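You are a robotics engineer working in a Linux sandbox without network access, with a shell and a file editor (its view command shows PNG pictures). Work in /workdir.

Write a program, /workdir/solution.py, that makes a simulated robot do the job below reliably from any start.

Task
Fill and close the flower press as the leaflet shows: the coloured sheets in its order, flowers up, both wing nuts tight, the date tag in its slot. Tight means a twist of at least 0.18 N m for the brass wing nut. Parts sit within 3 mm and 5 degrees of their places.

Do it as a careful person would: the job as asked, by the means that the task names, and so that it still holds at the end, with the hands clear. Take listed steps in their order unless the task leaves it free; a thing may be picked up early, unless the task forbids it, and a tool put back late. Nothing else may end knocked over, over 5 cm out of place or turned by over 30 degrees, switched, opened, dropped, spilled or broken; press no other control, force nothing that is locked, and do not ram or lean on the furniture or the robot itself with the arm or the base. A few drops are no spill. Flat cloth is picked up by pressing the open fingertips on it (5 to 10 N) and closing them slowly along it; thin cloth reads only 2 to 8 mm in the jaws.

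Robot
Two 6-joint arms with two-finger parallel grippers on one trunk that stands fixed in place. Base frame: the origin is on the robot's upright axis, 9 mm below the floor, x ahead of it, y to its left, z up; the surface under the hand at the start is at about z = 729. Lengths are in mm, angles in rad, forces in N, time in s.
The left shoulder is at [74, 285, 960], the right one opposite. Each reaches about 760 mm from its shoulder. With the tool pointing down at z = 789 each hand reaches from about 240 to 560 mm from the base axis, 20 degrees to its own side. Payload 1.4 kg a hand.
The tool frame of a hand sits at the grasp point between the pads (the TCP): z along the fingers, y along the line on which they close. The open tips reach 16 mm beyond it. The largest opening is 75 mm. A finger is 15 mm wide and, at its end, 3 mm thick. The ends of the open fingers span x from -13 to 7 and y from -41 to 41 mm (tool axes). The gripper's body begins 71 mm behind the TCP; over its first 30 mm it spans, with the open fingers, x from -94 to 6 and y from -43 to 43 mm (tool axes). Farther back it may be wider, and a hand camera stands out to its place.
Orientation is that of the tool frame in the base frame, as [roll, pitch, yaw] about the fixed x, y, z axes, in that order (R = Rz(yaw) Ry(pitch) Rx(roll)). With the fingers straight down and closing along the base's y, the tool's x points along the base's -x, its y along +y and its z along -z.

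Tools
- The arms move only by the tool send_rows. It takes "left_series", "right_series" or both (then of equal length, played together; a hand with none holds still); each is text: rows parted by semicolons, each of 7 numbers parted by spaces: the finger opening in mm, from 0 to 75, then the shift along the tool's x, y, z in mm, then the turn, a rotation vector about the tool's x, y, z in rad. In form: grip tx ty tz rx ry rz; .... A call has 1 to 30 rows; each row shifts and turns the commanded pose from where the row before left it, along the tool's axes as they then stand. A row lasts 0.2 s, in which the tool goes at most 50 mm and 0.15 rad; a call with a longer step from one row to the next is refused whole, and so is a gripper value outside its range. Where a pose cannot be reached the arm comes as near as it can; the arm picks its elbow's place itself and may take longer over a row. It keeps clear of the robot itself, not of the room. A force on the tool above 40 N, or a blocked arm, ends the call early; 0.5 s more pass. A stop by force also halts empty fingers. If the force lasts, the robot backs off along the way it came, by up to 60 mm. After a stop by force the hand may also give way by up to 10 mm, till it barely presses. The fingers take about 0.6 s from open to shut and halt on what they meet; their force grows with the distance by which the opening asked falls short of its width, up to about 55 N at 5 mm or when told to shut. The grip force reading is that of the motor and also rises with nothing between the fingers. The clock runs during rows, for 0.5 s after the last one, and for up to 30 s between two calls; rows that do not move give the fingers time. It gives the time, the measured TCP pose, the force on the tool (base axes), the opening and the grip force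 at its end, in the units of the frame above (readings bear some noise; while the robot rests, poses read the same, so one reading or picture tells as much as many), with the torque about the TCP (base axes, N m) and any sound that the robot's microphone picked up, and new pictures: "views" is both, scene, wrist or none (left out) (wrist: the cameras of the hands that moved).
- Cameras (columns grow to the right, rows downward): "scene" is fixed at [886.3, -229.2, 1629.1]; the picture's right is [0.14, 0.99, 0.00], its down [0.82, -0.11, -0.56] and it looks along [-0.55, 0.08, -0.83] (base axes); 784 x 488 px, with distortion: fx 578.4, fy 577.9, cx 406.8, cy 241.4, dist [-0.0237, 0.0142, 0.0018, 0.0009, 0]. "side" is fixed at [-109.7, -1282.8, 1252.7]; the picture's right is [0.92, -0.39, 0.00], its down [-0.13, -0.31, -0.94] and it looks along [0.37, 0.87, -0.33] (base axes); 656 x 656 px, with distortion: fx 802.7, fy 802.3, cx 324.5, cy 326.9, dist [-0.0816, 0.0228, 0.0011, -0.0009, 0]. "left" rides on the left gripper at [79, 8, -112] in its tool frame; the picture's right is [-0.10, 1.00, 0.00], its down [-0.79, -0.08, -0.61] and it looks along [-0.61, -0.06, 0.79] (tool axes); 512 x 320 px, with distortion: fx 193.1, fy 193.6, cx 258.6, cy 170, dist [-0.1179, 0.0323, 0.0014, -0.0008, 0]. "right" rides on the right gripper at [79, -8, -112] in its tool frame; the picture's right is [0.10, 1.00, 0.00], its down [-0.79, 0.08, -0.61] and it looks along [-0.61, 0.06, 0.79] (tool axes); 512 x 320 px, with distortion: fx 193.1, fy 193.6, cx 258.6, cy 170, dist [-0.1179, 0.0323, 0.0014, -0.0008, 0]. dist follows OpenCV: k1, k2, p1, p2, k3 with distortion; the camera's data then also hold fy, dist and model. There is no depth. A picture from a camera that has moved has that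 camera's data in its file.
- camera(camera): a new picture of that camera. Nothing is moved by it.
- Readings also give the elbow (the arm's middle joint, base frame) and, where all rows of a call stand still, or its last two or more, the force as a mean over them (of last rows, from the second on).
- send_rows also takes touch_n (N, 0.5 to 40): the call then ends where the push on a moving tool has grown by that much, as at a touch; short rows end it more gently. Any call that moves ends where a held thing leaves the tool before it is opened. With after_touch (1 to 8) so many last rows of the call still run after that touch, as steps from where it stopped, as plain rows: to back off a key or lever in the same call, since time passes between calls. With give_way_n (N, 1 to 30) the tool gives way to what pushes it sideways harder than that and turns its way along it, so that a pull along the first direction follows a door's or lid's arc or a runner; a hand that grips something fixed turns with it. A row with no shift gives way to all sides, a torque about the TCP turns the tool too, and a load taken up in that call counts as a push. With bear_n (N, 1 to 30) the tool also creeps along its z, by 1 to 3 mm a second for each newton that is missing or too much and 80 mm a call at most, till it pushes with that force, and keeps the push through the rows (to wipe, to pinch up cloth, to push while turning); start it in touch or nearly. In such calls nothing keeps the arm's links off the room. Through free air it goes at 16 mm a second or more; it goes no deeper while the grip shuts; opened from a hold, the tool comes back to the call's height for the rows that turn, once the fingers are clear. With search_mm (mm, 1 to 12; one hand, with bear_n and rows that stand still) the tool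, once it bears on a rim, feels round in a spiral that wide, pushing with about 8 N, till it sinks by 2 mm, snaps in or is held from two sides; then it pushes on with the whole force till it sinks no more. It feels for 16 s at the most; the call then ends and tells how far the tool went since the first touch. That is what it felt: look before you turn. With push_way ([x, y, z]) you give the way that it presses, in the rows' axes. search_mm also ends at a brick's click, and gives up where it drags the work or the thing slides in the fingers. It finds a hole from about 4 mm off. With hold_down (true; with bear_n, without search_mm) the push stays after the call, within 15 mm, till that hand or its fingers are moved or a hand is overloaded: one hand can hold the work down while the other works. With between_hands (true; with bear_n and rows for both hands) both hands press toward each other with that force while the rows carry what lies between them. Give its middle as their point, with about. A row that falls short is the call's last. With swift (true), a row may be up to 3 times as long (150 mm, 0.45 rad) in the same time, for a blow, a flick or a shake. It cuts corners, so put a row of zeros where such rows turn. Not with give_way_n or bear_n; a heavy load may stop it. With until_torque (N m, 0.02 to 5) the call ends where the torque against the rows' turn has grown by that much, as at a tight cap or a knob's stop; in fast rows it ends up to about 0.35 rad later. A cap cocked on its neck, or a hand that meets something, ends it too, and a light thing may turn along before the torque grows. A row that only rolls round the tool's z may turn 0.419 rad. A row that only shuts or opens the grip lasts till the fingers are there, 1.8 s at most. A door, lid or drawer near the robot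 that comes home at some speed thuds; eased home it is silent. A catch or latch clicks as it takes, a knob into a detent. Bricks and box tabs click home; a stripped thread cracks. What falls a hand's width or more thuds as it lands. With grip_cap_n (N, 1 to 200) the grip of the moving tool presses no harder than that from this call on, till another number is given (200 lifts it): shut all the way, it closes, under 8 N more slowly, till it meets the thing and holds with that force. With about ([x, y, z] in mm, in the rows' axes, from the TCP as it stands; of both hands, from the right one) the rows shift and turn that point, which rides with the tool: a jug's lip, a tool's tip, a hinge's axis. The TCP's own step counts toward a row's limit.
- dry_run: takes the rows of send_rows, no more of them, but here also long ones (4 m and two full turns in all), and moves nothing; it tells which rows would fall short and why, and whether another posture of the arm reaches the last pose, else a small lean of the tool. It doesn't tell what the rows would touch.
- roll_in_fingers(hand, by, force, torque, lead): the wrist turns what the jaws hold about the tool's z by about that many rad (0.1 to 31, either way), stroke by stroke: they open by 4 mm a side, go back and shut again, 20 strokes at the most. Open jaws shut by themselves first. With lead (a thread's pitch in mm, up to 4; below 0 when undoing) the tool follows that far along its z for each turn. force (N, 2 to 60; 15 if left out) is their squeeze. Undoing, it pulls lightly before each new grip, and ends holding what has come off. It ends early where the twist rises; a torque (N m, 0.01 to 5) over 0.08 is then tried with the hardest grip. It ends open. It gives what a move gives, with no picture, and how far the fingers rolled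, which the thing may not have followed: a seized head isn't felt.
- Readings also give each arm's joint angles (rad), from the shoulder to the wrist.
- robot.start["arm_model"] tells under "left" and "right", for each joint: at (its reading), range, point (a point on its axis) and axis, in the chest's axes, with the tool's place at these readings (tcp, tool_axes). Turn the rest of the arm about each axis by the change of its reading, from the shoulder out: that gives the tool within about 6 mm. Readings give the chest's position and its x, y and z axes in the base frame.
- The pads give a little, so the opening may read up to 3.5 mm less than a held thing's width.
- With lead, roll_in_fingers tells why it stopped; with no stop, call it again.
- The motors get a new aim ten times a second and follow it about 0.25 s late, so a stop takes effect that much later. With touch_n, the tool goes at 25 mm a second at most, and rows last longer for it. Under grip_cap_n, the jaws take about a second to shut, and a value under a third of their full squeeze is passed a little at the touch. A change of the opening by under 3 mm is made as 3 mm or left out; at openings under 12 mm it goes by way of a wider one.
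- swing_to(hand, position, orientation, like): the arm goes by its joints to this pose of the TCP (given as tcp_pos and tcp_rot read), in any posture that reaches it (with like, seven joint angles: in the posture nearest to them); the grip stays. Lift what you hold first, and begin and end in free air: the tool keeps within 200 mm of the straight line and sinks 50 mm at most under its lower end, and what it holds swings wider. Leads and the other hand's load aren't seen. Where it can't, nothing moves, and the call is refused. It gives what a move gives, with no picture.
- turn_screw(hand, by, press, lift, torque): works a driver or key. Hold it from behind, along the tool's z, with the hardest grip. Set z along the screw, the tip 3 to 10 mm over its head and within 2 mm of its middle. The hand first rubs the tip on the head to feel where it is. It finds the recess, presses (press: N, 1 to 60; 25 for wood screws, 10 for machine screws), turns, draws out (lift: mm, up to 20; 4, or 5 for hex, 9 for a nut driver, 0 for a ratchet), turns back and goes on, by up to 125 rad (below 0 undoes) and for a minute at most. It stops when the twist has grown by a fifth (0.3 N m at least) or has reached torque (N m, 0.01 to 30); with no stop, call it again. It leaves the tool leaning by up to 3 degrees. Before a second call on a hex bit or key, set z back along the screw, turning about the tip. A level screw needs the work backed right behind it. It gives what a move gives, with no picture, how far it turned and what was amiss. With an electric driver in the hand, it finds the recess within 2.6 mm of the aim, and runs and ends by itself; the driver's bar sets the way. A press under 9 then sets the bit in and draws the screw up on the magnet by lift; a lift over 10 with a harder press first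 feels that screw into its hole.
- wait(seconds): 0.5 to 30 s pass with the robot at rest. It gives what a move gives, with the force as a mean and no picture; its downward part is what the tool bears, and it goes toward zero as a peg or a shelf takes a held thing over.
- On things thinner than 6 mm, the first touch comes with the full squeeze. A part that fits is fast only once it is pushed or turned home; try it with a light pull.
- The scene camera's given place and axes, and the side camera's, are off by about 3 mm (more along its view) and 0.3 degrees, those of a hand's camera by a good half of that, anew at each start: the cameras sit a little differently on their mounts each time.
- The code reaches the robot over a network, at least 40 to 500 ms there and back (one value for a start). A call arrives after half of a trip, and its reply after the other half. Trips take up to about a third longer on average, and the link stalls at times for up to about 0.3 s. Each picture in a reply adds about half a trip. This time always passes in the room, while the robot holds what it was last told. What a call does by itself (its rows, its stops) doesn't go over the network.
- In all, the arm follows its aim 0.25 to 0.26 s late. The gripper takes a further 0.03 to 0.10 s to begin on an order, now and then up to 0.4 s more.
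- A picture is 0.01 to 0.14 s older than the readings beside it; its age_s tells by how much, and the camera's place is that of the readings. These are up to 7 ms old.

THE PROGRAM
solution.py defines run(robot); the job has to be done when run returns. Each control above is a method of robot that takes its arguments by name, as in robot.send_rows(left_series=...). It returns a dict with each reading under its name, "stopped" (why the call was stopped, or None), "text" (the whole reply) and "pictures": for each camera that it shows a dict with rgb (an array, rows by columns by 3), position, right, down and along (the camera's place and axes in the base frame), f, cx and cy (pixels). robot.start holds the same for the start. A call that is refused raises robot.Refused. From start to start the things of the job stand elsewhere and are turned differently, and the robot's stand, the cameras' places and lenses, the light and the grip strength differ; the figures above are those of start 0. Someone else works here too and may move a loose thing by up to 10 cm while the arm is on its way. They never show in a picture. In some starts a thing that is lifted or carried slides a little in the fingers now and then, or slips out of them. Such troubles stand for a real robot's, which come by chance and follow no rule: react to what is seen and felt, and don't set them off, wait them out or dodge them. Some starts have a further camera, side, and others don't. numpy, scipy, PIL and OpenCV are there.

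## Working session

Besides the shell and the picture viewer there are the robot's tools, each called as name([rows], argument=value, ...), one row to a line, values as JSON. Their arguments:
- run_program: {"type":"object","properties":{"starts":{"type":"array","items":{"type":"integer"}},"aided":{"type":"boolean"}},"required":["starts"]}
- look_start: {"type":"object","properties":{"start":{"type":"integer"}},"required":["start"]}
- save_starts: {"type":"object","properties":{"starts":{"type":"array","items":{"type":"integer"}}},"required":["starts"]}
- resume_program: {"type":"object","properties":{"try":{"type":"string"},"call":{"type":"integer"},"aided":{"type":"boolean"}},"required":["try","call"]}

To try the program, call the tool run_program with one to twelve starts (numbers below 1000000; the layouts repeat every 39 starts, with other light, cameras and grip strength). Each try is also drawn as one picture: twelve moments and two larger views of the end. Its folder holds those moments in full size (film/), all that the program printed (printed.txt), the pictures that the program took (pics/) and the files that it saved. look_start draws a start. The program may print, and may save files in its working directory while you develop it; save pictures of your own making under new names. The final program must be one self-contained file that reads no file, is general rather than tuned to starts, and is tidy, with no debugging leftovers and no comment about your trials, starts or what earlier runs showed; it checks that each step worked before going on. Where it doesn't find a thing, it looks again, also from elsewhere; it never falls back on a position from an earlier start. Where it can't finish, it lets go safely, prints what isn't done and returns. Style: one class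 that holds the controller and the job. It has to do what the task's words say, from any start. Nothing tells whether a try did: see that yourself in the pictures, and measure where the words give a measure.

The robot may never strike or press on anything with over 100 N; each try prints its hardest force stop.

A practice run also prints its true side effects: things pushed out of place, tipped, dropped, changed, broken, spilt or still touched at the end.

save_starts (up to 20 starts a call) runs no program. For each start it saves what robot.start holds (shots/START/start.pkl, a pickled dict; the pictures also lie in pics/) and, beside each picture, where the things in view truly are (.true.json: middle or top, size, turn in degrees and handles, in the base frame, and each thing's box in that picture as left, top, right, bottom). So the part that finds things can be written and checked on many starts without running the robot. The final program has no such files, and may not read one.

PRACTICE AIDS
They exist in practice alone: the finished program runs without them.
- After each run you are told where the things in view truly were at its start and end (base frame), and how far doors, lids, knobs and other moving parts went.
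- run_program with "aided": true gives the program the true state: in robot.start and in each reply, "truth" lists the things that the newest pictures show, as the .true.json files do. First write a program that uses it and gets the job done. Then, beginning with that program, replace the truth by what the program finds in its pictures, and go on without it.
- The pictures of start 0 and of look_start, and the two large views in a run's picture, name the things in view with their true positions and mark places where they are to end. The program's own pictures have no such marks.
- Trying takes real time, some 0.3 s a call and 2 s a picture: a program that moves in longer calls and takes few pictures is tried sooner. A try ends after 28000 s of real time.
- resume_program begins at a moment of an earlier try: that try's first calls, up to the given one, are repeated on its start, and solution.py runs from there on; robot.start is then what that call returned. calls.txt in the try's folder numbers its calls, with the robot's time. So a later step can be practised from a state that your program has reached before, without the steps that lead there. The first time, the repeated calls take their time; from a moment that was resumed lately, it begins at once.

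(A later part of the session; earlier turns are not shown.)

```bash
cd /workdir; dev/build.sh dev/hook.py; cat dev/plans.sh; cat dev/t_plan.py; cat dev/sum.sh dev/d.sh dev/res.sh
```

```text
1787 solution.py
#!/bin/bash
cd /workdir/dev; (python3 t_plan.py $(seq 0 2 38) > /tmp/p0.txt & python3 t_plan.py $(seq 1 2 38) > /tmp/p1.txt; wait); sort -n /tmp/p0.txt /tmp/p1.txt | sed -E 's/ [0-9]+s / /' | grep '[a-zA-Z]'
from lib import *
from survey import truth
import time
def world(n):
    s=FlowerPress(SimpleNamespace(start=start(n)));s.tray=TRAYS[n]
    for k,f in rack_places(): s.parts.append(new_part(k,'wood' if k!='sheet' else SHEET_COLOURS[RACK_X.index(f[0,3])],f))
    s.parts+=[new_part('base','wood',flat(0,0,0),'placed'),new_part('tag','red',flat(-113,0,0))]+[new_part('washer','brass',flat(-113,y,9)) for y in(55,-55)]
    for t in truth(n):
        if 'nut' in t['name']:
            tl=t['tilt'];R=Rotation.from_euler('ZXY',[t['yaw']+90,13 if tl==96 else tl if tl<60 else 0,tl if tl>60 else 0],degrees=True).as_matrix()
            p=new_part('nut','brass',inv(s.tray)@pose(t['centre'],R)@pose((0,0,-7.5)))
            if 0<tl<60 and p.pose[0,2]>0: p.pose=about(middle_of(p),np.r_[0,0,0,0,0,np.pi])@p.pose
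            z=corners_of(p)[:,2].min();p.pose=raised(p.pose,(0 if z>-4 else -9)-z);s.parts.append(p)
    return s
def desc(p):
    T=p.part.pose@p.grasp;y,l,pi=Rotation.from_matrix(T[:3,:3]).as_euler('ZXY',degrees=True)
    return '%s%.0f/%.0f/%.0f'%(p.arm.name[0],y,wrap(180-pi,360),l)+('/o%.0f'%carry(p.grasp,(0,0,10))[1] if p.part.kind in PLATES else '')
if __name__=='__main__':
  for n in map(int,sys.argv[1:]):
    s=world(n);z=BASE_TOP;o=[];t0=time.time()
    def do(part,seat,mouth):
        for k in range(5):
            p=s.plan_fitting(part,seat,mouth,3.9 if part.kind in PLATES else np.inf)
            if not p and part.kind in PLATES:
                d=s.plan_drag(part,seat,mouth)
                if d: o.append('%s%d:%s%.0f'%('HD'[d.press>0],d.over[0,3]-part.pose[0,3],d.arm.name[0],180-np.degrees(tilt_of(d.grasp))));part.pose=d.over;continue
                p=s.plan_fitting(part,seat,mouth)
            if p:
                d=desc(p)
                u=[abs(float(x.strip('olr'))) for x in d.split('/')]
                if u[1]>30 or u[2]>1: o.append(part.name[:3]+':'+d)
                break
            if part.kind in PLATES: o.append('**FAIL '+part.name);break
            p=s.plan_relay(part,seat,mouth)
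            if not p: o.append('**FAIL '+part.name);break
            o.append('R%.0f:%s'%(np.degrees(tilt_of(p.over)),desc(p)));part.pose=flat(*p.over[:2,3],0,yaw_of(p.over)) if tilt_of(p.over)<.8 else raised(p.over,-1)
        part.pose,part.state=seat,'placed'
    for name in LEAFLET_ORDER[:10]:
        part=min((p for p in s.parts if p.name==name and p.state=='loose'),key=lambda p:p.pose[0,3]);do(part,flat(0,0,z),STUD_TOP);z+=part.high[2]
    for kind,dz in(('washer',0),('nut',7))*('ALL' in os.environ):
        for y in(78,-78): do(max((p for p in s.parts if p.name==kind and p.state=='loose'),key=lambda p:p.pose[1,3]),flat(0,y,z+dz),STUD_TOP)
    do(s.parts[11],flat(0,0,z-10),z)
    print(n,'%.0fs'%(time.time()-t0),' '.join(o),flush=True)
#!/bin/bash
# brief account of runs: time per part, landings, troubles
for d in /workdir/runs/$1*; do echo "## $(basename $d)"; awk '/=====/{if(n)printf "%s:%d ",n,substr($2,2)-t; n=substr($4,1,3) "@" $1; t=substr($2,2)} /!! advance/{printf "!"} END{print n}' $d/dbg.txt; done
#!/bin/bash
# d.sh RUN_START from to [extra grep -v pattern]: compact log
d=/workdir/runs/${1/_/_start}
awk -v a=$2 -v b=$3 '$1>=a && $1<=b' $d/dbg.txt | grep -v "${4:-refit\|traces}" | sed -E 's/ t[0-9]+ +/ /; s/ inn \[[^]]*\]//; s/ tz-?[0-9.]+//; s/ step \[.*//; s/-0\.0/0/g; s/\.0\b//g' | cut -c1-130
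#!/bin/bash
# res.sh RUN N [extra.py]: build a solution that goes on from state N of RUN
cd /workdir; python3 - "$1" "$2" > /tmp/res.py <<'PY'
import sys,glob,base64,zlib
d=glob.glob('/workdir/runs/'+sys.argv[1].replace('_','_start')+'*')[0]
print("def experiment(robot):\n    s = _resume(robot, %r, %s)\n    globals().get('trial', FlowerPress.run)(s)"%(base64.b64encode(zlib.compress(open(d+'/s%04d.pkl'%int(sys.argv[2]),'rb').read())).decode(),sys.argv[2]))
PY
dev/build.sh dev/hook.py /tmp/res.py $3
```

```bash
cd /workdir; cat src/d_ctrl.py; (ALL=1 nohup dev/plans.sh > /tmp/plans_all.txt 2>&1 &)
```

```text
# ---------------------------------------------------------------- the controller and the job

TABLE_HEIGHT = 730.0
SAFE_Z = 118.0
# Where a loose part can be: on or beside the tray, or on the press.
WORK_AREAS = np.array([[(-225, -400, -20), (320, 400, 28)], [(-40, -110, 0), (40, 110, 90)]])
SLIDING = (3, 3, 0.01, 1e-4, 1e-4, 0.1)
WING_TIPS, WINGS_OPEN = (0, 0, 10.7), 44.0
TWO_STEPS = 24  # The cost of a grasp that can't stand a part up at once.
TIGHT_READING = 0.35  # N m; the wrist's own friction makes up to 0.1 of it.
TUCKED = (-0.45, 1.2, 1.48, 1.57, 0.0)
# The beam that carries the arms (from the chest), an arm's foot (from its first joint), and the
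# leaflet's leaning board behind the tray.
BEAM = np.array([(-300, -600, -165), (165, 600, -107)])
ARM_FOOT = np.array([(-90, -90, -70), (90, 90, -56)])
LEAFLET = pose((238, 0, TABLE), (0, 0.45, 0))
# Standard deviations of what a hand's true pose has beyond its reading: the joints' zeros, an offset
# of the tool, an offset of the whole arm, sag with reach, and a rest that changes as the arm moves.
ERROR_SPREAD = np.r_[0.02, 0.02, 0.03, 0.05, 0.05, 0.05, [2] * 3, [0.02] * 3, [6] * 3, [0.01] * 3,
                     [0.01] * 3, [0.9] * 3, [0.006] * 3]
GRIP_FORCE = {"sheet": 5, "spacer": 7, "top": 30, "washer": 20, "nut": 20, "tag": 40}
LEEWAY = {"sheet": 0.85, "spacer": 0.85, "top": 0.7, "washer": 0.7, "nut": 0.55, "tag": 0.7}
LEAFLET_ORDER = ("spacer", "pink sheet", "spacer", "yellow sheet", "spacer", "blue sheet", "spacer",
                 "green sheet", "spacer", "top", "washer", "washer", "nut", "nut", "tag")


class FlowerPress:
    """A step that fails raises RuntimeError; it is then planned anew from what the cameras show.
    LookupError ends the job."""

    def __init__(self, robot):
        self.robot, self.reply = robot, robot.start
        self.random = np.random.default_rng(1)
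        self.chest = pose(robot.start["chest position"], np.transpose(robot.start["chest axes"]))
        self.fixed_cameras = [name for name in robot.start["pictures"] if name not in HANDS]
        self.tray = flat(450, 0, TABLE_HEIGHT)  # Until the tray is found, this serves only to park the arms.
        self.fixed, self.boxes = tray_edges(), tray_boxes()
        self.parts, self.stack_top, self.todo = [], BASE_TOP, list(LEAFLET_ORDER)
        self.arms, self.knocks = [self.new_arm(name) for name in HANDS], 0

    def new_arm(self, name):
        start = self.robot.start
        arm = SimpleNamespace(
            name=name, side=1 if name == "left" else -1, linkage=arm_linkage(start["arm_model"][name], self.chest),
            error=np.zeros(len(ERROR_SPREAD)), doubt=np.diag(ERROR_SPREAD ** 2), joints=None,
            lead=np.zeros(6), held=None, hold=None, width=0, origin=None, grey=None, parked=False)
        self.take_readings(arm)
        arm.aim, arm.grip = arm.read, min(arm.opening, 75.0)
        arm.told_mount = arm.mount = inv(arm.read) @ view_of(start["pictures"][name]).pose
        return arm

    # ------------------------------------------------------------ where a hand truly is

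    def take_readings(self, arm):
        reading = lambda key: np.array(self.reply[f"{arm.name}_{key}"], float)
        arm.read = pose(reading("tcp_pos"), Rotation.from_euler("xyz", reading("tcp_rot")).as_matrix())
        arm.opening, arm.force, arm.torque = float(reading("opening")), reading("contact_force"), reading("torque")
        joints = reading("joint angles")[arm.linkage.keep]
        if arm.joints is not None:
            keep = np.ones(len(arm.error))
            keep[-6:] = np.exp(-np.sqrt(norm(joints - arm.joints) / 0.4))
            arm.error = arm.error * keep
            arm.doubt = arm.doubt * np.outer(keep, keep) + np.diag((1 - keep ** 2) * ERROR_SPREAD ** 2)
        arm.joints = joints

    def error_map(self, arm, joints):
        """How each of the arm's error terms shifts and turns the tool (tray axes)."""
        tool, jacobian = forward(arm.linkage, joints)
        whole = np.eye(6)
        whole[:3, 3:] = np.cross(np.eye(3), tool[:3, 3] - self.tray[:3, 3]).T
        reach = norm((tool[:3, 3] - arm.linkage.points[0])[:2]) / 200 - 2
        terms = np.c_[jacobian, np.kron(np.eye(2), tool[:3, :3]), whole, jacobian[:, 1:4] * reach]
        return np.c_[np.kron(np.eye(2), self.tray[:3, :3].T) @ terms, np.eye(6)]

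    def where(self, arm):
        return nudge(inv(self.tray) @ arm.read, self.error_map(arm, arm.joints) @ arm.error)

    def reading_for(self, arm, goal, rounds=3):
        """The reading (base frame) at which the tool truly is at the goal."""
        reading = self.tray @ goal
        for _ in range(rounds):
            reading = self.tray @ nudge(goal, -self.error_map(arm, joints_for(arm.linkage, reading)) @ arm.error)
        return reading

    def shoulder(self, arm):
        return carry(inv(self.tray), arm.linkage.points[0])

    # ------------------------------------------------------------ where a hand can go

    def margin(self, arm, tool, opening=75):
        """How far (rad) the arm is from its limits at this pose; below zero if it can't get there."""
        def joint_margin(reading):
            joints, (low, high) = joints_for(arm.linkage, reading), arm.linkage.limits.T
            return min((joints - low).min(), (high - joints).min(), (joints[2] - 0.45) / 3)

        if joint_margin(self.tray @ tool) < -0.2:
            return -1.0
        reading = self.reading_for(arm, tool, 1)
        if self.body_room(arm, reading, opening) < 4 or self.body_room(arm, self.tray @ tool, opening) < 0:
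            return -1.0
        return joint_margin(reading)

    def body_room(self, arm, tool, opening=75):
        """How far a hand (base frame) is from the robot's beam, its own arm's foot and the other arm."""
        if tool[0, 3] > BEAM[1, 0] + 220:
            return np.inf
        points = carry(tool, hand_points(round(opening))[0])
        points = points[points[:, 0] < max(BEAM[1, 0] + 60, points[:, 0].min() + 1)]
        room = box_distance(carry(inv(self.chest), points), *BEAM)
        for other in self.arms:
            local = points - other.linkage.points[0]
            column = norm(local[:, :2], axis=1) - (48 if other is arm else 140)
            room = np.minimum.reduce([room, column, box_distance(local, *ARM_FOOT)])
        return room.min()

    def room(self, points, but=None, most=10):
        """The distance from each point to the nearest thing, as far as it matters."""
        room = np.minimum(np.minimum(-carry(inv(LEAFLET), points)[:, 0], 440 - points[:, 1]), most)
        low, high = points.min(0) - most, points.max(0) + most
        for box in self.boxes[(self.boxes[:, 0] < high).all(1) & (self.boxes[:, 1] > low).all(1)]:
            near = points[:, 2] < box[1, 2] + most
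            room[near] = np.minimum(room[near], box_distance(points[near], *box))
        for part in self.parts:
            if part is not but and part.state in ("loose", "placed"):
                middle, half = middle_of(part), abs(part.pose[:3, :3]) @ (part.high - part.low) / 2
                if (middle - half < high).all() and (middle + half > low).all():
                    near = points[:, 2] < middle[2] + half[2] + most
                    room[near] = np.minimum(room[near], box_distance(carry(inv(part.pose), points[near]), part.low, part.high))
        return room

    def clear(self, tool, opening, but=None):
        points, wanted = hand_points(round(opening))
        points = carry(tool, points)
        tips = points[wanted < 1]
        beside = np.vstack([tips + (x, y, 0) for x, y in product((-1.2, 1.2), repeat=2)])
        return self.room(beside, but).min() > 0.2 and (self.room(points, but) > wanted).all()

    def way_out(self, arm, tool, opening):
        """Stations from this pose up to where the hand is over everything, or None. The way bends
        toward the shoulder where reach is short, and away from it under the robot's beam."""
        level = SAFE_Z + (30 if arm.held and arm.held.kind == "tag" else 0)
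        inward = self.shoulder(arm)[:2] - tool[:2, 3]
        if carry(self.tray, tool[:3, 3])[0] < BEAM[1, 0] + 190:
            bends = [(x, 0) for x in (0, 20, 40, 60, 90, 120)]
        else:
            bends = [d * inward / norm(inward) for d in (0, 15, 30, 50)]
        lifted = at_height(tool, max(tool[2, 3], min(tool[2, 3] + 20, 65)))
        for bend in bends:
            top = at_height(nudge(tool, bend), max(level, tool[2, 3]))
            stations = [nudge(lifted, np.multiply(bend, 0.1)), at_height(top, max(lifted[2, 3], 65)), top]
            between = at_height(top, (stations[1][2, 3] + top[2, 3]) / 2)
            if all(self.margin(arm, station, opening) > 0.01 for station in (top, between, stations[1])):
                return stations
        return None

    # ------------------------------------------------------------ motion

    def send(self, arm, aims, grip=None, **options):
        """Plays a row for each aim (base frame). Returns why it stopped or fell short, or None."""
        grips = np.broadcast_to(np.clip(arm.grip if grip is None else grip, 0, 75), len(aims))
        steps = [(aim, opening) for start, end, opening in zip([arm.aim] + aims, aims, grips)
                 for aim in self.line(start, end, 245, 0.74)]
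        for first in range(0, len(steps), 30):
            rows, aim = [], arm.aim
            for goal, opening in steps[first:first + 30]:
                step, aim = inv(aim) @ goal, goal
                rows.append(" ".join(f"{v:.5f}" for v in (opening, *step[:3, 3], *turn_of(step))))
            self.reply = self.robot.send_rows(**{f"{arm.name}_series": "; ".join(rows)}, **options)
            self.take_readings(arm)
            arm.aim, arm.grip = aim, float(opening)
            stopped = self.reply["stopped"] or ("out of reach" in self.reply["text"] and "out of reach")
            if stopped:
                arm.aim, arm.lead = arm.read, np.zeros(6)
                if arm.held and "left the tool" in stopped:
                    self.part_with(arm)
                self.knocks += not options and ("force" in stopped or "blocked" in stopped)
                if self.knocks == 4:
                    self.knocks += 1
                    raise LookupError("something unseen keeps stopping the arms")
                return stopped
        return None

    def part_with(self, arm):
        part, arm.held = arm.held, None
        part.pose, part.state = self.where(arm) @ arm.hold, "lost"

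    def go(self, arm, aims, grip=None, **options):
        stopped = self.send(arm, aims, grip, **options)
        if stopped:
            raise RuntimeError(f"the {arm.name} arm didn't finish a move ({stopped})")

    @staticmethod
    def line(start, end, speed, turn_speed=0.6):
        step = gap(end, start)
        count = int(max(norm(step[:3]) / speed, norm(step[3:]) / turn_speed) / 0.2) + 1
        return [nudge(start, step * (k + 1) / count) for k in range(count)]

    def sweep(self, arm, start, end, speed):
        """Aims between two readings, along which the joints turn evenly; the tool doesn't dip and
        keeps off the robot."""
        ends = [joints_for(arm.linkage, reading) for reading in (start, end)]
        way = [forward(arm.linkage, joints)[0] for joints in np.linspace(*ends, 9)]
        longest = max(max(norm(s[:3]) / speed, norm(s[3:]) / 0.7) for s in map(gap, way[1:], way))
        way = [forward(arm.linkage, joints)[0] for joints in np.linspace(*ends, int(40 * longest) + 2)[1:-1]]
        way = [at_height(aim, max(aim[2, 3], min(start[2, 3], end[2, 3]))) for aim in way]
        outward = lambda aim: (nudge(aim, (x, 0)) for x in range(0, 400, 10))
        return [next(out for out in outward(aim) if self.body_room(arm, out) > 10) for aim in way] + [end]

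    def rising(self, arm):
        now, aims = self.where(arm), [arm.aim]
        stations = self.way_out(arm, now, arm.opening) or [at_height(now, max(now[2, 3], SAFE_Z))]
        for station, speed in zip(stations, (70, 150, 150)):
            if norm(gap(station, now)) > 3:
                aims += self.line(aims[-1], nudge(self.reading_for(arm, station), arm.lead), speed)
        return aims[1:] or aims

    def landing(self, arm, goal):
        """Aims that come down on the goal with every joint turning the same way each time, so that
        friction and play leave the hand behind its aim by nearly the same amount: its lead."""
        aim = nudge(self.reading_for(arm, goal), arm.lead)
        joints, higher = (joints_for(arm.linkage, raised(aim, z)) for z in (0, 10))
        jacobian = forward(arm.linkage, joints)[1]
        above = (0, 0, 10, 0, 0, 0) + jacobian[:, 1] * np.clip(joints[1] - higher[1] - 0.024, -0.035, 0)
        aside = nudge(aim, above + jacobian @ (0.016, 0, 0, 0, 0.02, 0.03))
        return [aside, aside] + [nudge(aim, k * above) for k in (0.85, 0.55, 0.3, 0.12, 0, 0, 0)]

    def arrive(self, arm, aims, grip, gain):
        self.go(arm, aims, grip)
        view = self.look(arm)
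        arm.lead += gain * (gap(arm.aim, arm.read) - arm.lead)
        return view

    def land(self, arm, goal, gain=0.5):
        """Comes down on a goal nearby and looks."""
        aims = self.landing(arm, goal)
        return self.arrive(arm, self.line(arm.aim, aims[0], 80)[:-1] + aims, None, gain)

    def travel(self, arm, goal, grip=None):
        """Goes up, over everything on the tray and down to the goal, and looks."""
        for other in self.arms:
            if other is not arm:
                self.park(other)
        aims, speed = self.rising(arm), 150 if arm.held else 220
        grips, opening = [arm.grip] * len(aims), arm.opening if grip is None else grip
        stations = self.way_out(arm, goal, opening) or [at_height(goal, max(goal[2, 3], SAFE_Z))] * 3
        middle, top = (nudge(self.reading_for(arm, station), arm.lead) for station in stations[1:])
        level = arm.held and arm.held.kind in PLATES and norm(gap(top, aims[-1])[3:]) < 1
        aims += self.line(aims[-1], top, speed) if level else self.sweep(arm, aims[-1], top, speed)
        down = self.landing(arm, goal)
        aims += self.line(top, middle, 130) + self.line(middle, down[0], 130) + down[1:]
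        grips += [arm.grip if grip is None else grip] * (len(aims) - len(grips))
        arm.parked = False
        return self.arrive(arm, aims, grips, 1.0)

    def shift(self, arm, step, speed=25, **options):
        """Moves the aim by a step in the tray's axes."""
        now = self.where(arm)
        end = nudge(arm.aim, gap(self.reading_for(arm, nudge(now, step)), self.reading_for(arm, now)))
        self.go(arm, self.line(arm.aim, end, speed) + [end] * 3, **options)

    def set_grip(self, arm, opening, force=200):
        """Opens or shuts the fingers and waits till they rest."""
        self.go(arm, [arm.aim] * (1 if opening else 3), opening, grip_cap_n=force)
        for _ in range(6):
            before = arm.opening
            if abs(before - opening) < 2 or (not opening and self.reply[f"{arm.name}_grasp_force"] > min(0.8 * force, 30)):
                break
            self.go(arm, [arm.aim] * 2)
            if abs(arm.opening - before) < 0.4:
                break

    def park(self, arm):
        """Draws the arm up over its shoulder, where it is clear of the table and of the other arm."""
        if not arm.parked:
            aims = self.rising(arm)
            tucked = lambda heading: forward(arm.linkage, np.r_[heading, TUCKED])[0]
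            aims += self.sweep(arm, aims[-1], tucked(joints_for(arm.linkage, aims[-1])[0]), 235)
            x, y, _ = carry(self.tray, (TRAY_NEAR, 330 * arm.side, 0)) - arm.linkage.points[0]
            self.go(arm, aims + self.sweep(arm, aims[-1], tucked(np.arctan2(y, x) * arm.linkage.axes[0, 2]), 235))
            arm.parked = True
```

run_program(starts=[127,133,122,118])

```text
start 127: the program ran to its end; ended at 2511 s after 1129 calls; force stops 0; side effects: none; picture: runs/031_start127/film.png
truly, at the start (base frame, mm): corrugated spacer middle [374.0, 177.0, 738.0], turned -90.0 degrees; daisy blotter sheet middle [559.0, -311.0, 737.0], turned -90.0 degrees; corrugated spacer middle [464.0, 178.0, 738.0], turned -90.0 degrees; violet blotter sheet middle [379.0, -313.0, 737.0], turned -90.0 degrees; corrugated spacer middle [554.0, 179.0, 738.0], turned -90.0 degrees; poppy blotter sheet middle [649.0, -311.0, 737.0], turned -90.0 degrees; corrugated spacer middle [644.0, 179.0, 738.0], turned -90.0 degrees; fern blotter sheet middle [469.0, -312.0, 737.0], turned -90.0 degrees; corrugated spacer middle [585.0, -66.0, 738.0], turned -90.0 degrees; flower press top middle [667.0, -66.0, 742.0], turned -90.0 degrees; brass washer middle [386.0, -13.0, 737.0], turned -90.0 degrees; brass washer middle [387.0, -123.0, 737.0], turned -90.0 degrees; date tag middle [387.0, -68.0, 751.0], turned -90.0 degrees; brass wing nut middle [329.0, 114.0, 734.0], turned 87.0 degrees; brass wing nut middle [313.0, -181.0, 725.0], turned -94.0 degrees; badge press lever middle [417.0, 477.0, 1064.0], turned to -0.0 degrees (shut 0.0, open 70.0)
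truly, at the end (base frame, mm): corrugated spacer middle [500.0, -66.0, 742.0], turned -89.0 degrees; daisy blotter sheet middle [501.0, -66.0, 745.0], turned -89.0 degrees; corrugated spacer middle [500.0, -66.0, 748.0], turned -89.0 degrees; violet blotter sheet middle [501.0, -67.0, 751.0], turned -89.0 degrees; corrugated spacer middle [500.0, -66.0, 754.0], turned -89.0 degrees; poppy blotter sheet middle [500.0, -66.0, 757.0], turned -89.0 degrees; corrugated spacer middle [500.0, -67.0, 766.0], turned -90.0 degrees; fern blotter sheet middle [500.0, -66.0, 763.0], turned -89.0 degrees; corrugated spacer middle [500.0, -67.0, 760.0], turned -89.0 degrees; flower press top middle [500.0, -66.0, 774.0], turned -89.0 degrees; brass washer middle [499.0, 12.0, 781.0], turned -149.0 degrees; brass washer middle [501.0, -144.0, 781.0], turned -90.0 degrees; date tag middle [499.0, -66.0, 796.0], turned -89.0 degrees; brass wing nut middle [500.0, 12.0, 790.0], turned -116.0 degrees; brass wing nut middle [501.0, -144.0, 790.0], turned 140.0 degrees; badge press lever middle [417.0, 477.0, 1064.0], turned to -0.0 degrees (shut 0.0, open 70.0)
truly, parts that move: badge press lever turns from 0 (shut) to 70 (open) degrees: -0 at the start, -0 to -0 on the way, -0 at the end; badge press ram slides from 0 (shut) to 52 (open) mm: -0 at the start, -0 to -0 on the way, -0 at the end
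Trying again: the left arm didn't finish a move (out of reach).
Trying again: the left arm didn't finish a move (out of reach).
Trying again: the left arm didn't finish a move (out of reach).
  STOP 677 stopped in row 12 (left hand): the torque grew by the amount asked; the commanded pose is now the measured one
  STOP 838 stopped in row 6 (right hand): the torque grew by the amount asked; the commanded pose is now the measured one
  STOP 857 stopped in row 3 (left hand): the torque grew by the amount asked; the commanded pose is now the measured one
Trying again: the tag doesn't lie in the fingers as it should.
Trying again: the tag isn't where it was.
Trying again: the tag doesn't lie in the fingers as it should.
calls 1129 real 3354 s, of it robot 3197 s

start 133: the program ran to its end; ended at 1612 s after 769 calls; force stops 0; side effects: none; picture: runs/031_start133/film.png
truly, at the start (base frame, mm): corrugated spacer middle [327.0, 288.0, 735.0], turned -83.0 degrees; daisy blotter sheet middle [565.0, -177.0, 734.0], turned -83.0 degrees; corrugated spacer middle [416.0, 298.0, 735.0], turned -83.0 degrees; violet blotter sheet middle [386.0, -199.0, 734.0], turned -83.0 degrees; corrugated spacer middle [506.0, 309.0, 735.0], turned -83.0 degrees; poppy blotter sheet middle [654.0, -166.0, 734.0], turned -83.0 degrees; corrugated spacer middle [595.0, 320.0, 735.0], turned -83.0 degrees; fern blotter sheet middle [476.0, -188.0, 734.0], turned -83.0 degrees; corrugated spacer middle [563.0, 69.0, 735.0], turned -83.0 degrees; flower press top middle [645.0, 79.0, 739.0], turned -83.0 degrees; brass washer middle [360.0, 100.0, 734.0], turned -83.0 degrees; brass washer middle [373.0, -9.0, 734.0], turned -83.0 degrees; date tag middle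 [367.0, 46.0, 748.0], turned -83.0 degrees; brass wing nut middle [434.0, -2.0, 731.0], turned -90.0 degrees; brass wing nut middle [306.0, 148.0, 731.0], turned 0.0 degrees; badge press lever middle [336.0, 591.0, 1061.0], turned to -0.0 degrees (shut 0.0, open 70.0)
truly, at the end (base frame, mm): corrugated spacer middle [479.0, 59.0, 739.0], turned -83.0 degrees; daisy blotter sheet middle [479.0, 60.0, 742.0], turned -83.0 degrees; corrugated spacer middle [479.0, 60.0, 745.0], turned -83.0 degrees; violet blotter sheet middle [479.0, 59.0, 748.0], turned -83.0 degrees; corrugated spacer middle [479.0, 58.0, 751.0], turned -83.0 degrees; poppy blotter sheet middle [479.0, 59.0, 754.0], turned -83.0 degrees; fern blotter sheet middle [479.0, 59.0, 760.0], turned -83.0 degrees; corrugated spacer middle [479.0, 59.0, 757.0], turned -83.0 degrees; flower press top middle [478.0, 59.0, 771.0], turned -83.0 degrees; brass washer middle [469.0, 137.0, 778.0], turned -23.0 degrees; brass washer middle [487.0, -18.0, 778.0], turned -141.0 degrees; date tag middle [478.0, 59.0, 793.0], turned -83.0 degrees; brass wing nut middle [488.0, -18.0, 787.0], turned -179.0 degrees; brass wing nut middle [470.0, 137.0, 787.0], turned -67.0 degrees; badge press lever middle [336.0, 591.0, 1061.0], turned to -0.0 degrees (shut 0.0, open 70.0)
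truly, parts that move: badge press lever turns from 0 (shut) to 70 (open) degrees: -0 at the start, -0 to -0 on the way, -0 at the end
  STOP 508 stopped in row 6 (left hand): the torque grew by the amount asked; the commanded pose is now the measured one
  STOP 619 stopped in row 21 (right hand): the held thing left the tool; the commanded pose is now the measured one
Trying again: the nut isn't between the fingers.
  STOP 713 stopped in row 3 (right hand): the torque grew by the amount asked; the commanded pose is now the measured one
  STOP 730 stopped in row 3 (left hand): the torque grew by the amount asked; the commanded pose is now the measured one
calls 769 real 2595 s, of it robot 2520 s

start 122: the program ran to its end; ended at 1575 s after 787 calls; force stops 0; side effects: none; picture: runs/031_start122/film.png
truly, at the start (base frame, mm): corrugated spacer middle [403.0, 107.0, 740.0], turned -96.0 degrees; daisy blotter sheet middle [534.0, -399.0, 739.0], turned -96.0 degrees; corrugated spacer middle [493.0, 98.0, 740.0], turned -96.0 degrees; violet blotter sheet middle [355.0, -381.0, 739.0], turned -96.0 degrees; corrugated spacer middle [583.0, 89.0, 740.0], turned -96.0 degrees; poppy blotter sheet middle [623.0, -407.0, 739.0], turned -96.0 degrees; corrugated spacer middle [672.0, 80.0, 740.0], turned -96.0 degrees; fern blotter sheet middle [444.0, -390.0, 739.0], turned -96.0 degrees; corrugated spacer middle [586.0, -158.0, 740.0], turned -96.0 degrees; flower press top middle [668.0, -166.0, 744.0], turned -96.0 degrees; brass washer middle [395.0, -83.0, 738.0], turned -96.0 degrees; brass washer middle [384.0, -193.0, 738.0], turned -96.0 degrees; date tag middle [389.0, -138.0, 753.0], turned -96.0 degrees; brass wing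 nut middle [423.0, -167.0, 735.0], turned 87.0 degrees; brass wing nut middle [341.0, -177.0, 735.0], turned -167.0 degrees; badge press lever middle [478.0, 401.0, 1066.0], turned to -0.0 degrees (shut 0.0, open 70.0)
truly, at the end (base frame, mm): corrugated spacer middle [501.0, -149.0, 744.0], turned -96.0 degrees; daisy blotter sheet middle [501.0, -149.0, 747.0], turned -96.0 degrees; corrugated spacer middle [502.0, -149.0, 750.0], turned -96.0 degrees; violet blotter sheet middle [501.0, -149.0, 753.0], turned -96.0 degrees; corrugated spacer middle [501.0, -148.0, 756.0], turned -96.0 degrees; poppy blotter sheet middle [501.0, -149.0, 759.0], turned -96.0 degrees; corrugated spacer middle [501.0, -148.0, 768.0], turned -96.0 degrees; fern blotter sheet middle [502.0, -148.0, 765.0], turned -96.0 degrees; corrugated spacer middle [501.0, -148.0, 762.0], turned -96.0 degrees; flower press top middle [501.0, -148.0, 776.0], turned -96.0 degrees; brass washer middle [510.0, -71.0, 783.0], turned -87.0 degrees; brass washer middle [493.0, -226.0, 783.0], turned -96.0 degrees; date tag middle [501.0, -148.0, 798.0], turned -96.0 degrees; brass wing nut middle [510.0, -71.0, 792.0], turned -20.0 degrees; brass wing nut middle [493.0, -226.0, 792.0], turned 135.0 degrees; badge press lever middle [478.0, 401.0, 1066.0], turned to -0.0 degrees (shut 0.0, open 70.0)
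truly, parts that move: badge press lever turns from 0 (shut) to 70 (open) degrees: -0 at the start, -0 to -0 on the way, -0 at the end; badge press ram slides from 0 (shut) to 52 (open) mm: -0 at the start, -0 to -0 on the way, -0 at the end
Trying again: the spacer doesn't lie in the fingers as it should.
Trying again: the nut doesn't go in.
  STOP 598 stopped in row 5 (right hand): the torque grew by the amount asked; the commanded pose is now the measured one
  STOP 736 stopped in row 6 (right hand): the torque grew by the amount asked; the commanded pose is now the measured one
  STOP 757 stopped in row 3 (right hand): the torque grew by the amount asked; the commanded pose is now the measured one
calls 787 real 2482 s, of it robot 2406 s

start 118: the program ran to its end; ended at 1992 s after 898 calls; force stops 0; side effects: none; picture: runs/031_start118/film.png
truly, at the start (base frame, mm): corrugated spacer middle [374.0, 250.0, 745.0], turned -89.0 degrees; daisy blotter sheet middle [563.0, -237.0, 744.0], turned -89.0 degrees; corrugated spacer middle [464.0, 251.0, 745.0], turned -89.0 degrees; violet blotter sheet middle [383.0, -240.0, 744.0], turned -89.0 degrees; corrugated spacer middle [554.0, 253.0, 745.0], turned -89.0 degrees; poppy blotter sheet middle [653.0, -236.0, 744.0], turned -89.0 degrees; corrugated spacer middle [644.0, 254.0, 745.0], turned -89.0 degrees; fern blotter sheet middle [473.0, -239.0, 744.0], turned -89.0 degrees; corrugated spacer middle [587.0, 8.0, 745.0], turned -89.0 degrees; flower press top middle [669.0, 10.0, 749.0], turned -89.0 degrees; brass washer middle [388.0, 60.0, 743.0], turned -89.0 degrees; brass washer middle [390.0, -50.0, 743.0], turned -89.0 degrees; date tag middle [389.0, 5.0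, 758.0], turned -89.0 degrees; brass wing nut middle [316.0, 13.0, 735.0], turned 3.0 degrees; brass wing nut middle [346.0, -48.0, 740.0], turned -123.0 degrees; flower press base middle [502.0, 7.0, 770.0], turned -89.0 degrees
truly, at the end (base frame, mm): corrugated spacer middle [502.0, 7.0, 749.0], turned -89.0 degrees; daisy blotter sheet middle [502.0, 7.0, 752.0], turned -89.0 degrees; corrugated spacer middle [502.0, 7.0, 755.0], turned -89.0 degrees; violet blotter sheet middle [502.0, 7.0, 758.0], turned -89.0 degrees; corrugated spacer middle [502.0, 8.0, 761.0], turned -89.0 degrees; poppy blotter sheet middle [503.0, 7.0, 764.0], turned -89.0 degrees; corrugated spacer middle [502.0, 6.0, 772.0], turned -90.0 degrees; fern blotter sheet middle [501.0, 6.0, 769.0], turned -89.0 degrees; corrugated spacer middle [502.0, 7.0, 766.0], turned -89.0 degrees; flower press top middle [502.0, 7.0, 780.0], turned -89.0 degrees; brass washer middle [500.0, 85.0, 788.0], turned -120.0 degrees; brass washer middle [502.0, -71.0, 788.0], turned -127.0 degrees; date tag middle [502.0, 7.0, 802.0], turned -89.0 degrees; brass wing nut middle [501.0, 85.0, 797.0], turned -69.0 degrees; brass wing nut middle [503.0, -71.0, 797.0], turned 172.0 degrees; badge press lever middle [414.0, 550.0, 1071.0], turned to -0.0 degrees (shut 0.0, open 70.0)
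truly, parts that move: badge press lever turns from 0 (shut) to 70 (open) degrees: -0 at the start, -0 to -0 on the way, -0 at the end; badge press ram slides from 0 (shut) to 52 (open) mm: -0 at the start, -0 to -0 on the way, -0 at the end
  STOP 188 stopped in row 5 (right hand): the held thing left the tool; the commanded pose is now the measured one
Trying again: the right arm didn't finish a move (stopped in row 5 (right hand): the held thing left the tool; the commanded pose is now the measured one).
  STOP 549 stopped in row 3 (left hand): the held thing left the tool; the commanded pose is now the measured one
Trying again: the left arm didn't finish a move (stopped in row 3 (left hand): the held thing left the tool; the commanded pose is now the measured one).
  STOP 699 stopped in row 6 (left hand): the torque grew by the amount asked; the commanded pose is now the measured one
  STOP 844 stopped in row 6 (right hand): the torque grew by the amount asked; the commanded pose is now the measured one
  STOP 861 stopped in row 3 (left hand): the torque grew by the amount asked; the commanded pose is now the measured one
calls 898 real 2921 s, of it robot 2824 s
```

View /workdir/runs/031_start127/film.png

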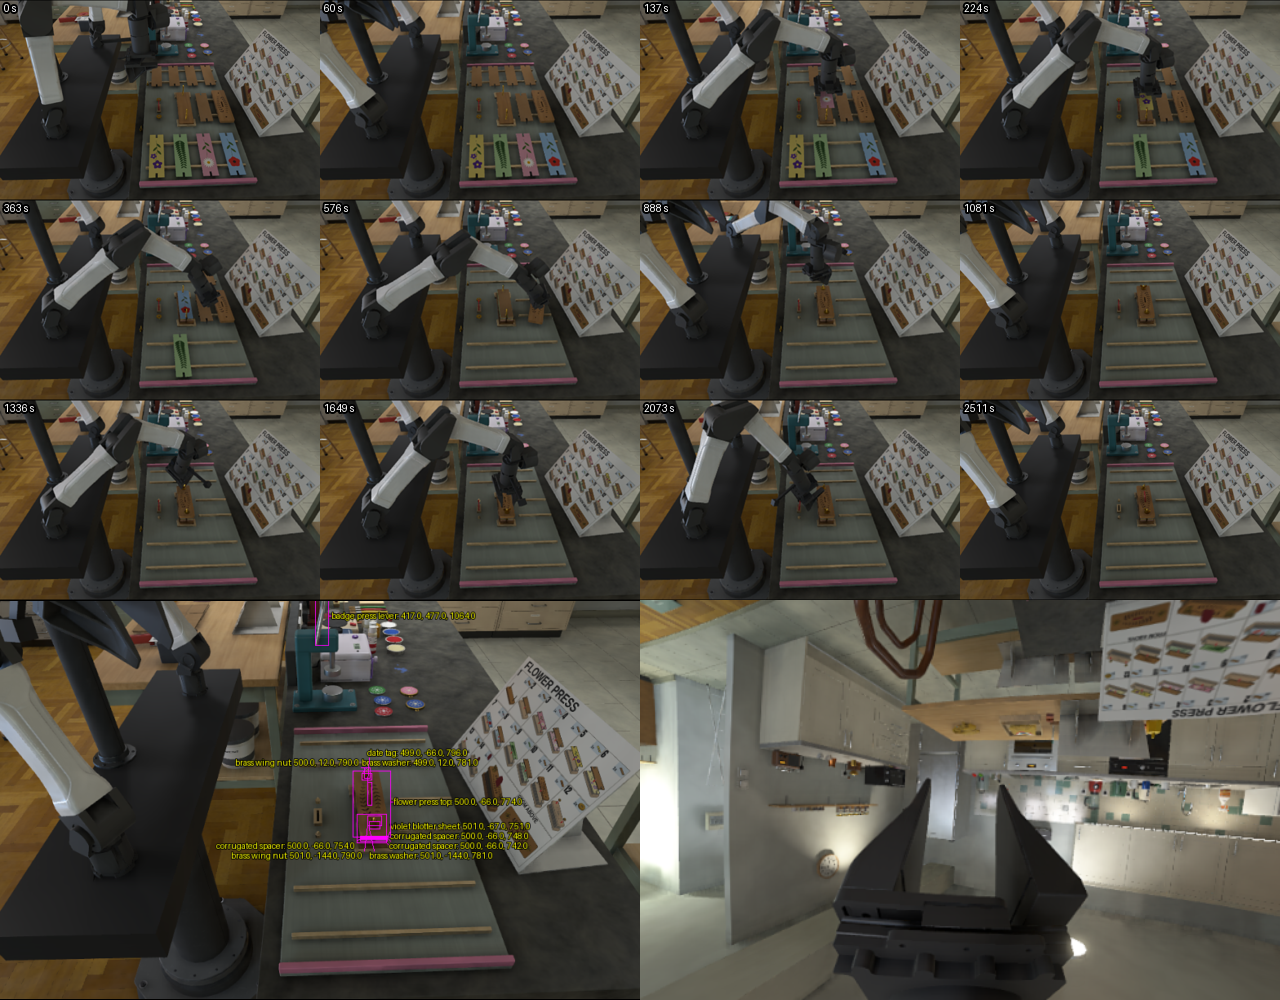

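```bash
cd /workdir; cat /tmp/plans_all.txt; dev/sum.sh 031
```

```text
0 H-100:l15 nut:r74/34/-4
1 H-80:r30 H-16:r30 H-80:l30 D-24:l40 H-64:l40 top:l90/-33/0/o62 R4:l2/12/0
2 spa:l-90/34/0/o-0 spa:l-90/34/0/o-0 H-100:r30 H-16:r30 H-220:l30 spa:l-90/34/0/o-0 D-24:r40 H-64:r40 top:r-90/-12/4/o-64 nut:l-86/44/-0
3 R0:r-46/-12/12
4 pin:r90/34/0/o0 spa:l-90/34/0/o-30 H-116:r30 H-16:l30 spa:l90/-24/-4/o68 H-120:l30 D-24:l40 D-24:l40 H-40:l40 top:l90/-12/-9/o68 R1:r-0/12/0 tag:l-90/34/0
5 H-140:l15 H-60:r30 H-220:l40 H-80:r30
6 top:l-90/34/0/o29 R0:l-4/-24/0
7 H-20:r15 H-40:r30 nut:r78/24/-4
8 H-40:r30 R90:l-147/34/0 R20:l-90/-24/0
9 H-60:r40 R74:l-4/-12/-0 R16:l95/-12/0
10 H-80:r30 H-220:l30 H-88:r40
12 R0:l4/-12/0
13 H-20:r15 H-116:r40 H-16:r30 H-220:l30 D-24:l40 D-24:r30 H-40:r40 top:l90/-33/0/o62
14 nut:l22/0/-4
16 H-100:r30 H-20:l15 H-88:l30 nut:r-7/34/0
17 R0:l41/-24/0
18 H-80:r30 H-88:r40
19 H-100:l15 H-60:r30 H-180:l30 H-80:r30 nut:r49/12/-4
20 H-40:r15 H-40:l15 H-60:r30 nut:l17/34/0
21 H-120:l15 H-40:r15 H-220:l40 H-60:r30
22 H-80:r30 H-220:l30 H-88:r40 R1:l-3/0/0
23 H-120:l30 nut:r5/0/-4
25 H-120:l30 H-80:r30 H-200:l40 H-88:r30 R73:r164/0/0 R15:r-0/-12/0
26 H-24:r15 H-116:r40 H-16:l30 H-80:l30 D-24:l40 D-24:l30 H-40:l40 top:l90/-33/0/o62 nut:l-32/34/0
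27 H-20:l15 H-88:l30 R74:l-10/-12/0 R16:l90/-12/0
28 H-120:l30
29 H-80:r30 H-88:r40 R62:r20/0/0 R6:r-113/-12/0
30 D24:r24 nut:l-95/12/-9 R0:r-29/-24/0
31 H-40:r15 H-80:l30 H-88:l40 nut:r95/44/-4
32 H-60:l30 H-88:l40
33 H-60:r30 R51:l5/34/0 R5:l30/12/0
34 H-40:r15 H-60:r30 R90:l-143/34/0 R20:l-90/-24/0 nut:r-44/-12/9
35 spa:l-90/34/0/o-0 H-180:l30 nut:r-63/34/0
36 H-100:l15 H-40:r15 H-200:l40 H-60:r30 R0:r70/34/0
37 H-40:l15 H-80:r30 nut:r75/34/0
38 H-20:r15 H-20:l15 H-88:r40 R61:l-2/-12/0 R3:l3/-12/-4
## 031_start118
spa@29:47 pin@56:42 spa@78:67 yel@117:41 spa@137:46 blu@162:23 !blu@170:39 blu@188:67 spa@227:14 spa@234:57 gre@260:77 spa@311:25 spa@320:49 top@345:18 top@354:288 top@451:44 top@466:63 was@497:37 was@517:37 !nut@537:25 nut@549:53 nut@569:48 tig@593:272 nut@707:45 tig@733:297 tig@854:23 tag@866
## 031_start122
!spa@26:36 spa@46:57 pin@73:45 spa@101:39 yel@125:42 spa@151:29 spa@162:70 blu@202:18 blu@210:64 spa@247:30 gre@268:30 spa@287:34 spa@301:54 top@329:19 top@337:49 was@366:41 was@392:35 !nut@414:30 nut@432:44 nut@451:55 tig@481:293 nut@609:32 tig@629:290 tig@747:22 tag@763
## 031_start127
spa@25:39 pin@47:35 spa@67:47 yel@93:41 spa@115:44 blu@140:26 blu@150:52 spa@179:16 spa@188:42 gre@211:33 spa@232:34 spa@245:45 top@269:22 top@278:41 top@296:45 was@321:48 was@349:38 !nut@371:39 nut@391:42 !nut@411:47 nut@434:53 tig@461:161 nut@536:385 nut@686:31 nut@700:56 tig@731:285 tig@850:23 !tag@863:42 !tag@886:196 !tag@948:102 tag@988:50 tag@1010:112 tag@1062:97 tag@1098
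## 031_start133
spa@26:48 pin@51:51 spa@80:43 yel@103:49 spa@129:40 blu@150:24 blu@158:60 spa@192:42 gre@215:42 spa@237:29 spa@250:61 top@285:23 top@295:57 was@328:40 was@353:49 nut@381:41 tig@404:273 nut@517:32 nut@531:54 tig@560:183 nut@635:211 tig@721:26 tag@735
```

```bash
cd /workdir; cp solution.py dev/sol_031.py; dev/d.sh 031_127 371 436 'refit\|traces\|shift'; echo ......; dev/d.sh 031_127 525 560
```

```text
371 look r [-0.3 -76.6 84.4 -90 -0.1 0.4] n233 0.94 o36 F [0.1 -0.1 -2.3]
371 seated True [-0.6 -77.9 53.2 0 0 -0.3]
371 ===== nut
371 approach left nut [-170.7 181.7 22.8 -4.6 12 0] 44.3 
374 look l [-171.1 180.9 51.5 -4.4 11.5 0] n161 0.88 o44 F [-0.6 -0.7 1.7]
376 look l [-170.1 183.3 39.9 -4.3 12 -0.2] n162 0.93 o44 F [-2 0.2 1.8]
378 look l [-170.7 181.5 40.1 -3.9 12.1 0] n165 0.94 o44 F [0.2 -0.1 2]
380 grip 0 29.5 19.2
381 look l [-170.3 180.9 22.5 -4.2 12.1 0] n121 0.95 o29.5 F [-2.9 0.8 3.5]
383 look l [-171 181.4 39.3 -4.1 12 -0.1] n131 0.93 o29.5 F [1.4 -0.1 -2.4]
383 insert [-1.9 78 97.1 0 12 0]
384 !! insert the left arm didn't finish a move (out of reach)
384 !! advance the left arm didn't finish a move (out of reach)
386 look l [-176.4 185.1 52.5 -3.8 10.9 -0.7] n127 0.85 o29.5 F [-0.2 0.2 2]
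388 look l [-169.8 183.5 34.6 -4.2 12 -0.1] n131 0.91 o29.5 F [0 -0.4 1.5]
389 pre-open [-170 183 23.3 -4.2 12.1 -0.1] F [-0.2 0.7 1.9] T [0.   0.02 0.04]
390 grip 39.5 39.5 0.1
391 ===== nut
391 find nut
393 look l [-160.4 188.7 49.8 29.7 0.3 -0.1] n113 0.95 o74.5 F [-0.2 -0.9 1.1]
396 look l [-170.8 172.5 50 -89.8 0.1 -0.3] n152 0.97 o74.5 F [-0.6 1 1.1]
396 recognise True nut [-168.2 184.1 0 0 0 -4.4] tilt 0
396 approach left nut [-170.5 184.1 20.3 0.6 12 0] 44.3 
398 look l [-171.6 183.7 48.3 0.8 11.6 0.3] n143 0.89 o44.5 F [-0.5 -0.1 1.9]
400 look l [-171.3 183.4 38.1 0.1 11.7 0] n142 0.93 o44.5 F [0.1 -0.8 1.5]
402 look l [-169.7 185 38.4 -0.4 12.1 -0.3] n148 0.95 o44.5 F [-0.2 -0.5 1.7]
404 grip 0 29.5 18.4
406 look l [-133 245.7 47.4 -0.1 11.8 -0.2] n127 0.88 o29.5 F [-1.4 0.4 1.9]
408 look l [-132.2 245.3 33.5 -0.1 12.1 0] n108 0.97 o29.5 F [-0.3 -0.3 1.7]
409 pre-open [-132.8 244.2 21.2 -0.2 12.1 0.1] F [0.3 0.4 1.6] T [0.04 0.02 0.  ]
410 grip 39.5 39.5 0.1
411 ===== nut
411 find nut
413 look l [-118.8 243.5 50.2 -0.1 0.2 0] n143 0.94 o74.5 F [-0.1 -1.9 1.1]
416 look l [-136.6 236.5 50.2 -120 0 0.2] n204 0.96 o74.5 F [-0.4 0.6 2.2]
416 recognise True nut [-130.1 245.3 0 0 0 -4.3] tilt 0
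416 approach left nut [-132.4 245.5 20.3 -4.3 12 0] 44.3 
419 look l [-132.7 244.3 48.1 -4.4 11.7 0.4] n135 0.88 o44.5 F [0.3 -0.5 1.7]
421 look l [-132.1 245.5 38.7 -3.4 12.2 0.1] n114 0.95 o44.5 F [-0.8 0.2 1.5]
423 grip 0 29.5 19
424 look l [-132.2 246 19.6 -3.7 12.3 0] n97 0.89 o29.5 F [0.1 -1 0.8]
426 look l [-132.7 246.3 35.7 -3.8 12.1 -0.1] n115 0.96 o29.5 F [-0.5 -0.5 -2.7]
426 insert [-2.3 78 94.6 0 12 0]
427 !! insert the left arm didn't finish a move (out of reach)
427 !! advance the left arm didn't finish a move (out of reach)
429 look l [-141.9 250.9 53.7 -2.5 10.7 -1.8] n134 0.93 o29.5 F [-0.3 -0.5 2.5]
431 look l [-132 245.6 32.3 -3.4 12 -0.1] n110 0.95 o29.5 F [-0.3 0.2 1.5]
432 pre-open [-132.4 245.5 20.2 -3.4 12 0.1] F [-0.5 -0.8 1.7] T [0.04 0.03 0.  ]
433 grip 39.5 39.5 0.1
434 ===== nut
434 find nut
436 look l [-123.4 250.4 50.1 30 0.2 -0.3] n133 0.99 o74.5 F [-0.9 0.2 1.4]
......
525 grip 0 29.2 51.9
526 pre-open [2.1 80 81.1 -113.2 24.1 0.5] F [-6.2 2 1.4] T [ 0.05 08  0.08]
527 grip 44 44.2 0
530 look l [-3.7 76.6 98.3 66.3 23.8 5.9] n274 0.98 o44.2 F [-1 0.9 -0.4]
532 look l [-4.2 73.7 81.7 66.8 23.8 6.4] n264 0.98 o44.2 F [1.7 -1 0.8]
533 grip 0 29.2 51.6
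534 pre-open [1.2 82.4 82.1 -90.9 23.3 6.2] F [-6.1 2.9 -0.7] T [0.08 0.05 0.09]
535 grip 44 44.2 0.1
536 ===== nut
536 find nut
538 look l [-2.1 95.6 114.5 -88.4 24.6 -0.3] n224 0.88 o75 F [-0.5 0.7 1.2]
540 look l [-11.4 76.7 111.1 -0.4 24.6 0.3] n332 0.98 o75 F [-5.9 3.6 0.1]
546 look r [-141.7 -119.9 120.7 90 0.5 0.6] n280 0.97 o75 F [-0.9 0.4 1]
548 look r [-156.7 -98.6 112.7 -59.6 25 0.5] n175 0.95 o75 F [-3.5 -2.2 0.6]
550 look r [-130.8 -273.8 122.4 -30.3 0.3 0.5] n204 0.96 o75 F [-0.3 0.4 2]
552 look r [-139.6 -307.7 111.9 90.2 25.4 -0.3] n296 0.97 o75 F [-0.9 1.2 1]
555 look l [-146.2 120.7 120 -119.8 -0.2 -0.6] n256 0.96 o75 F [-0.3 -0.2 1.2]
557 look l [-129.6 134 118.2 29.9 0 -0.3] n206 0.97 o75 F [-0.3 -0.2 0.9]
559 look l [-134.8 274 121.1 30.1 -0.1 -0.1] n206 0.97 o75 F [-0.5 -0.5 2.2]
```

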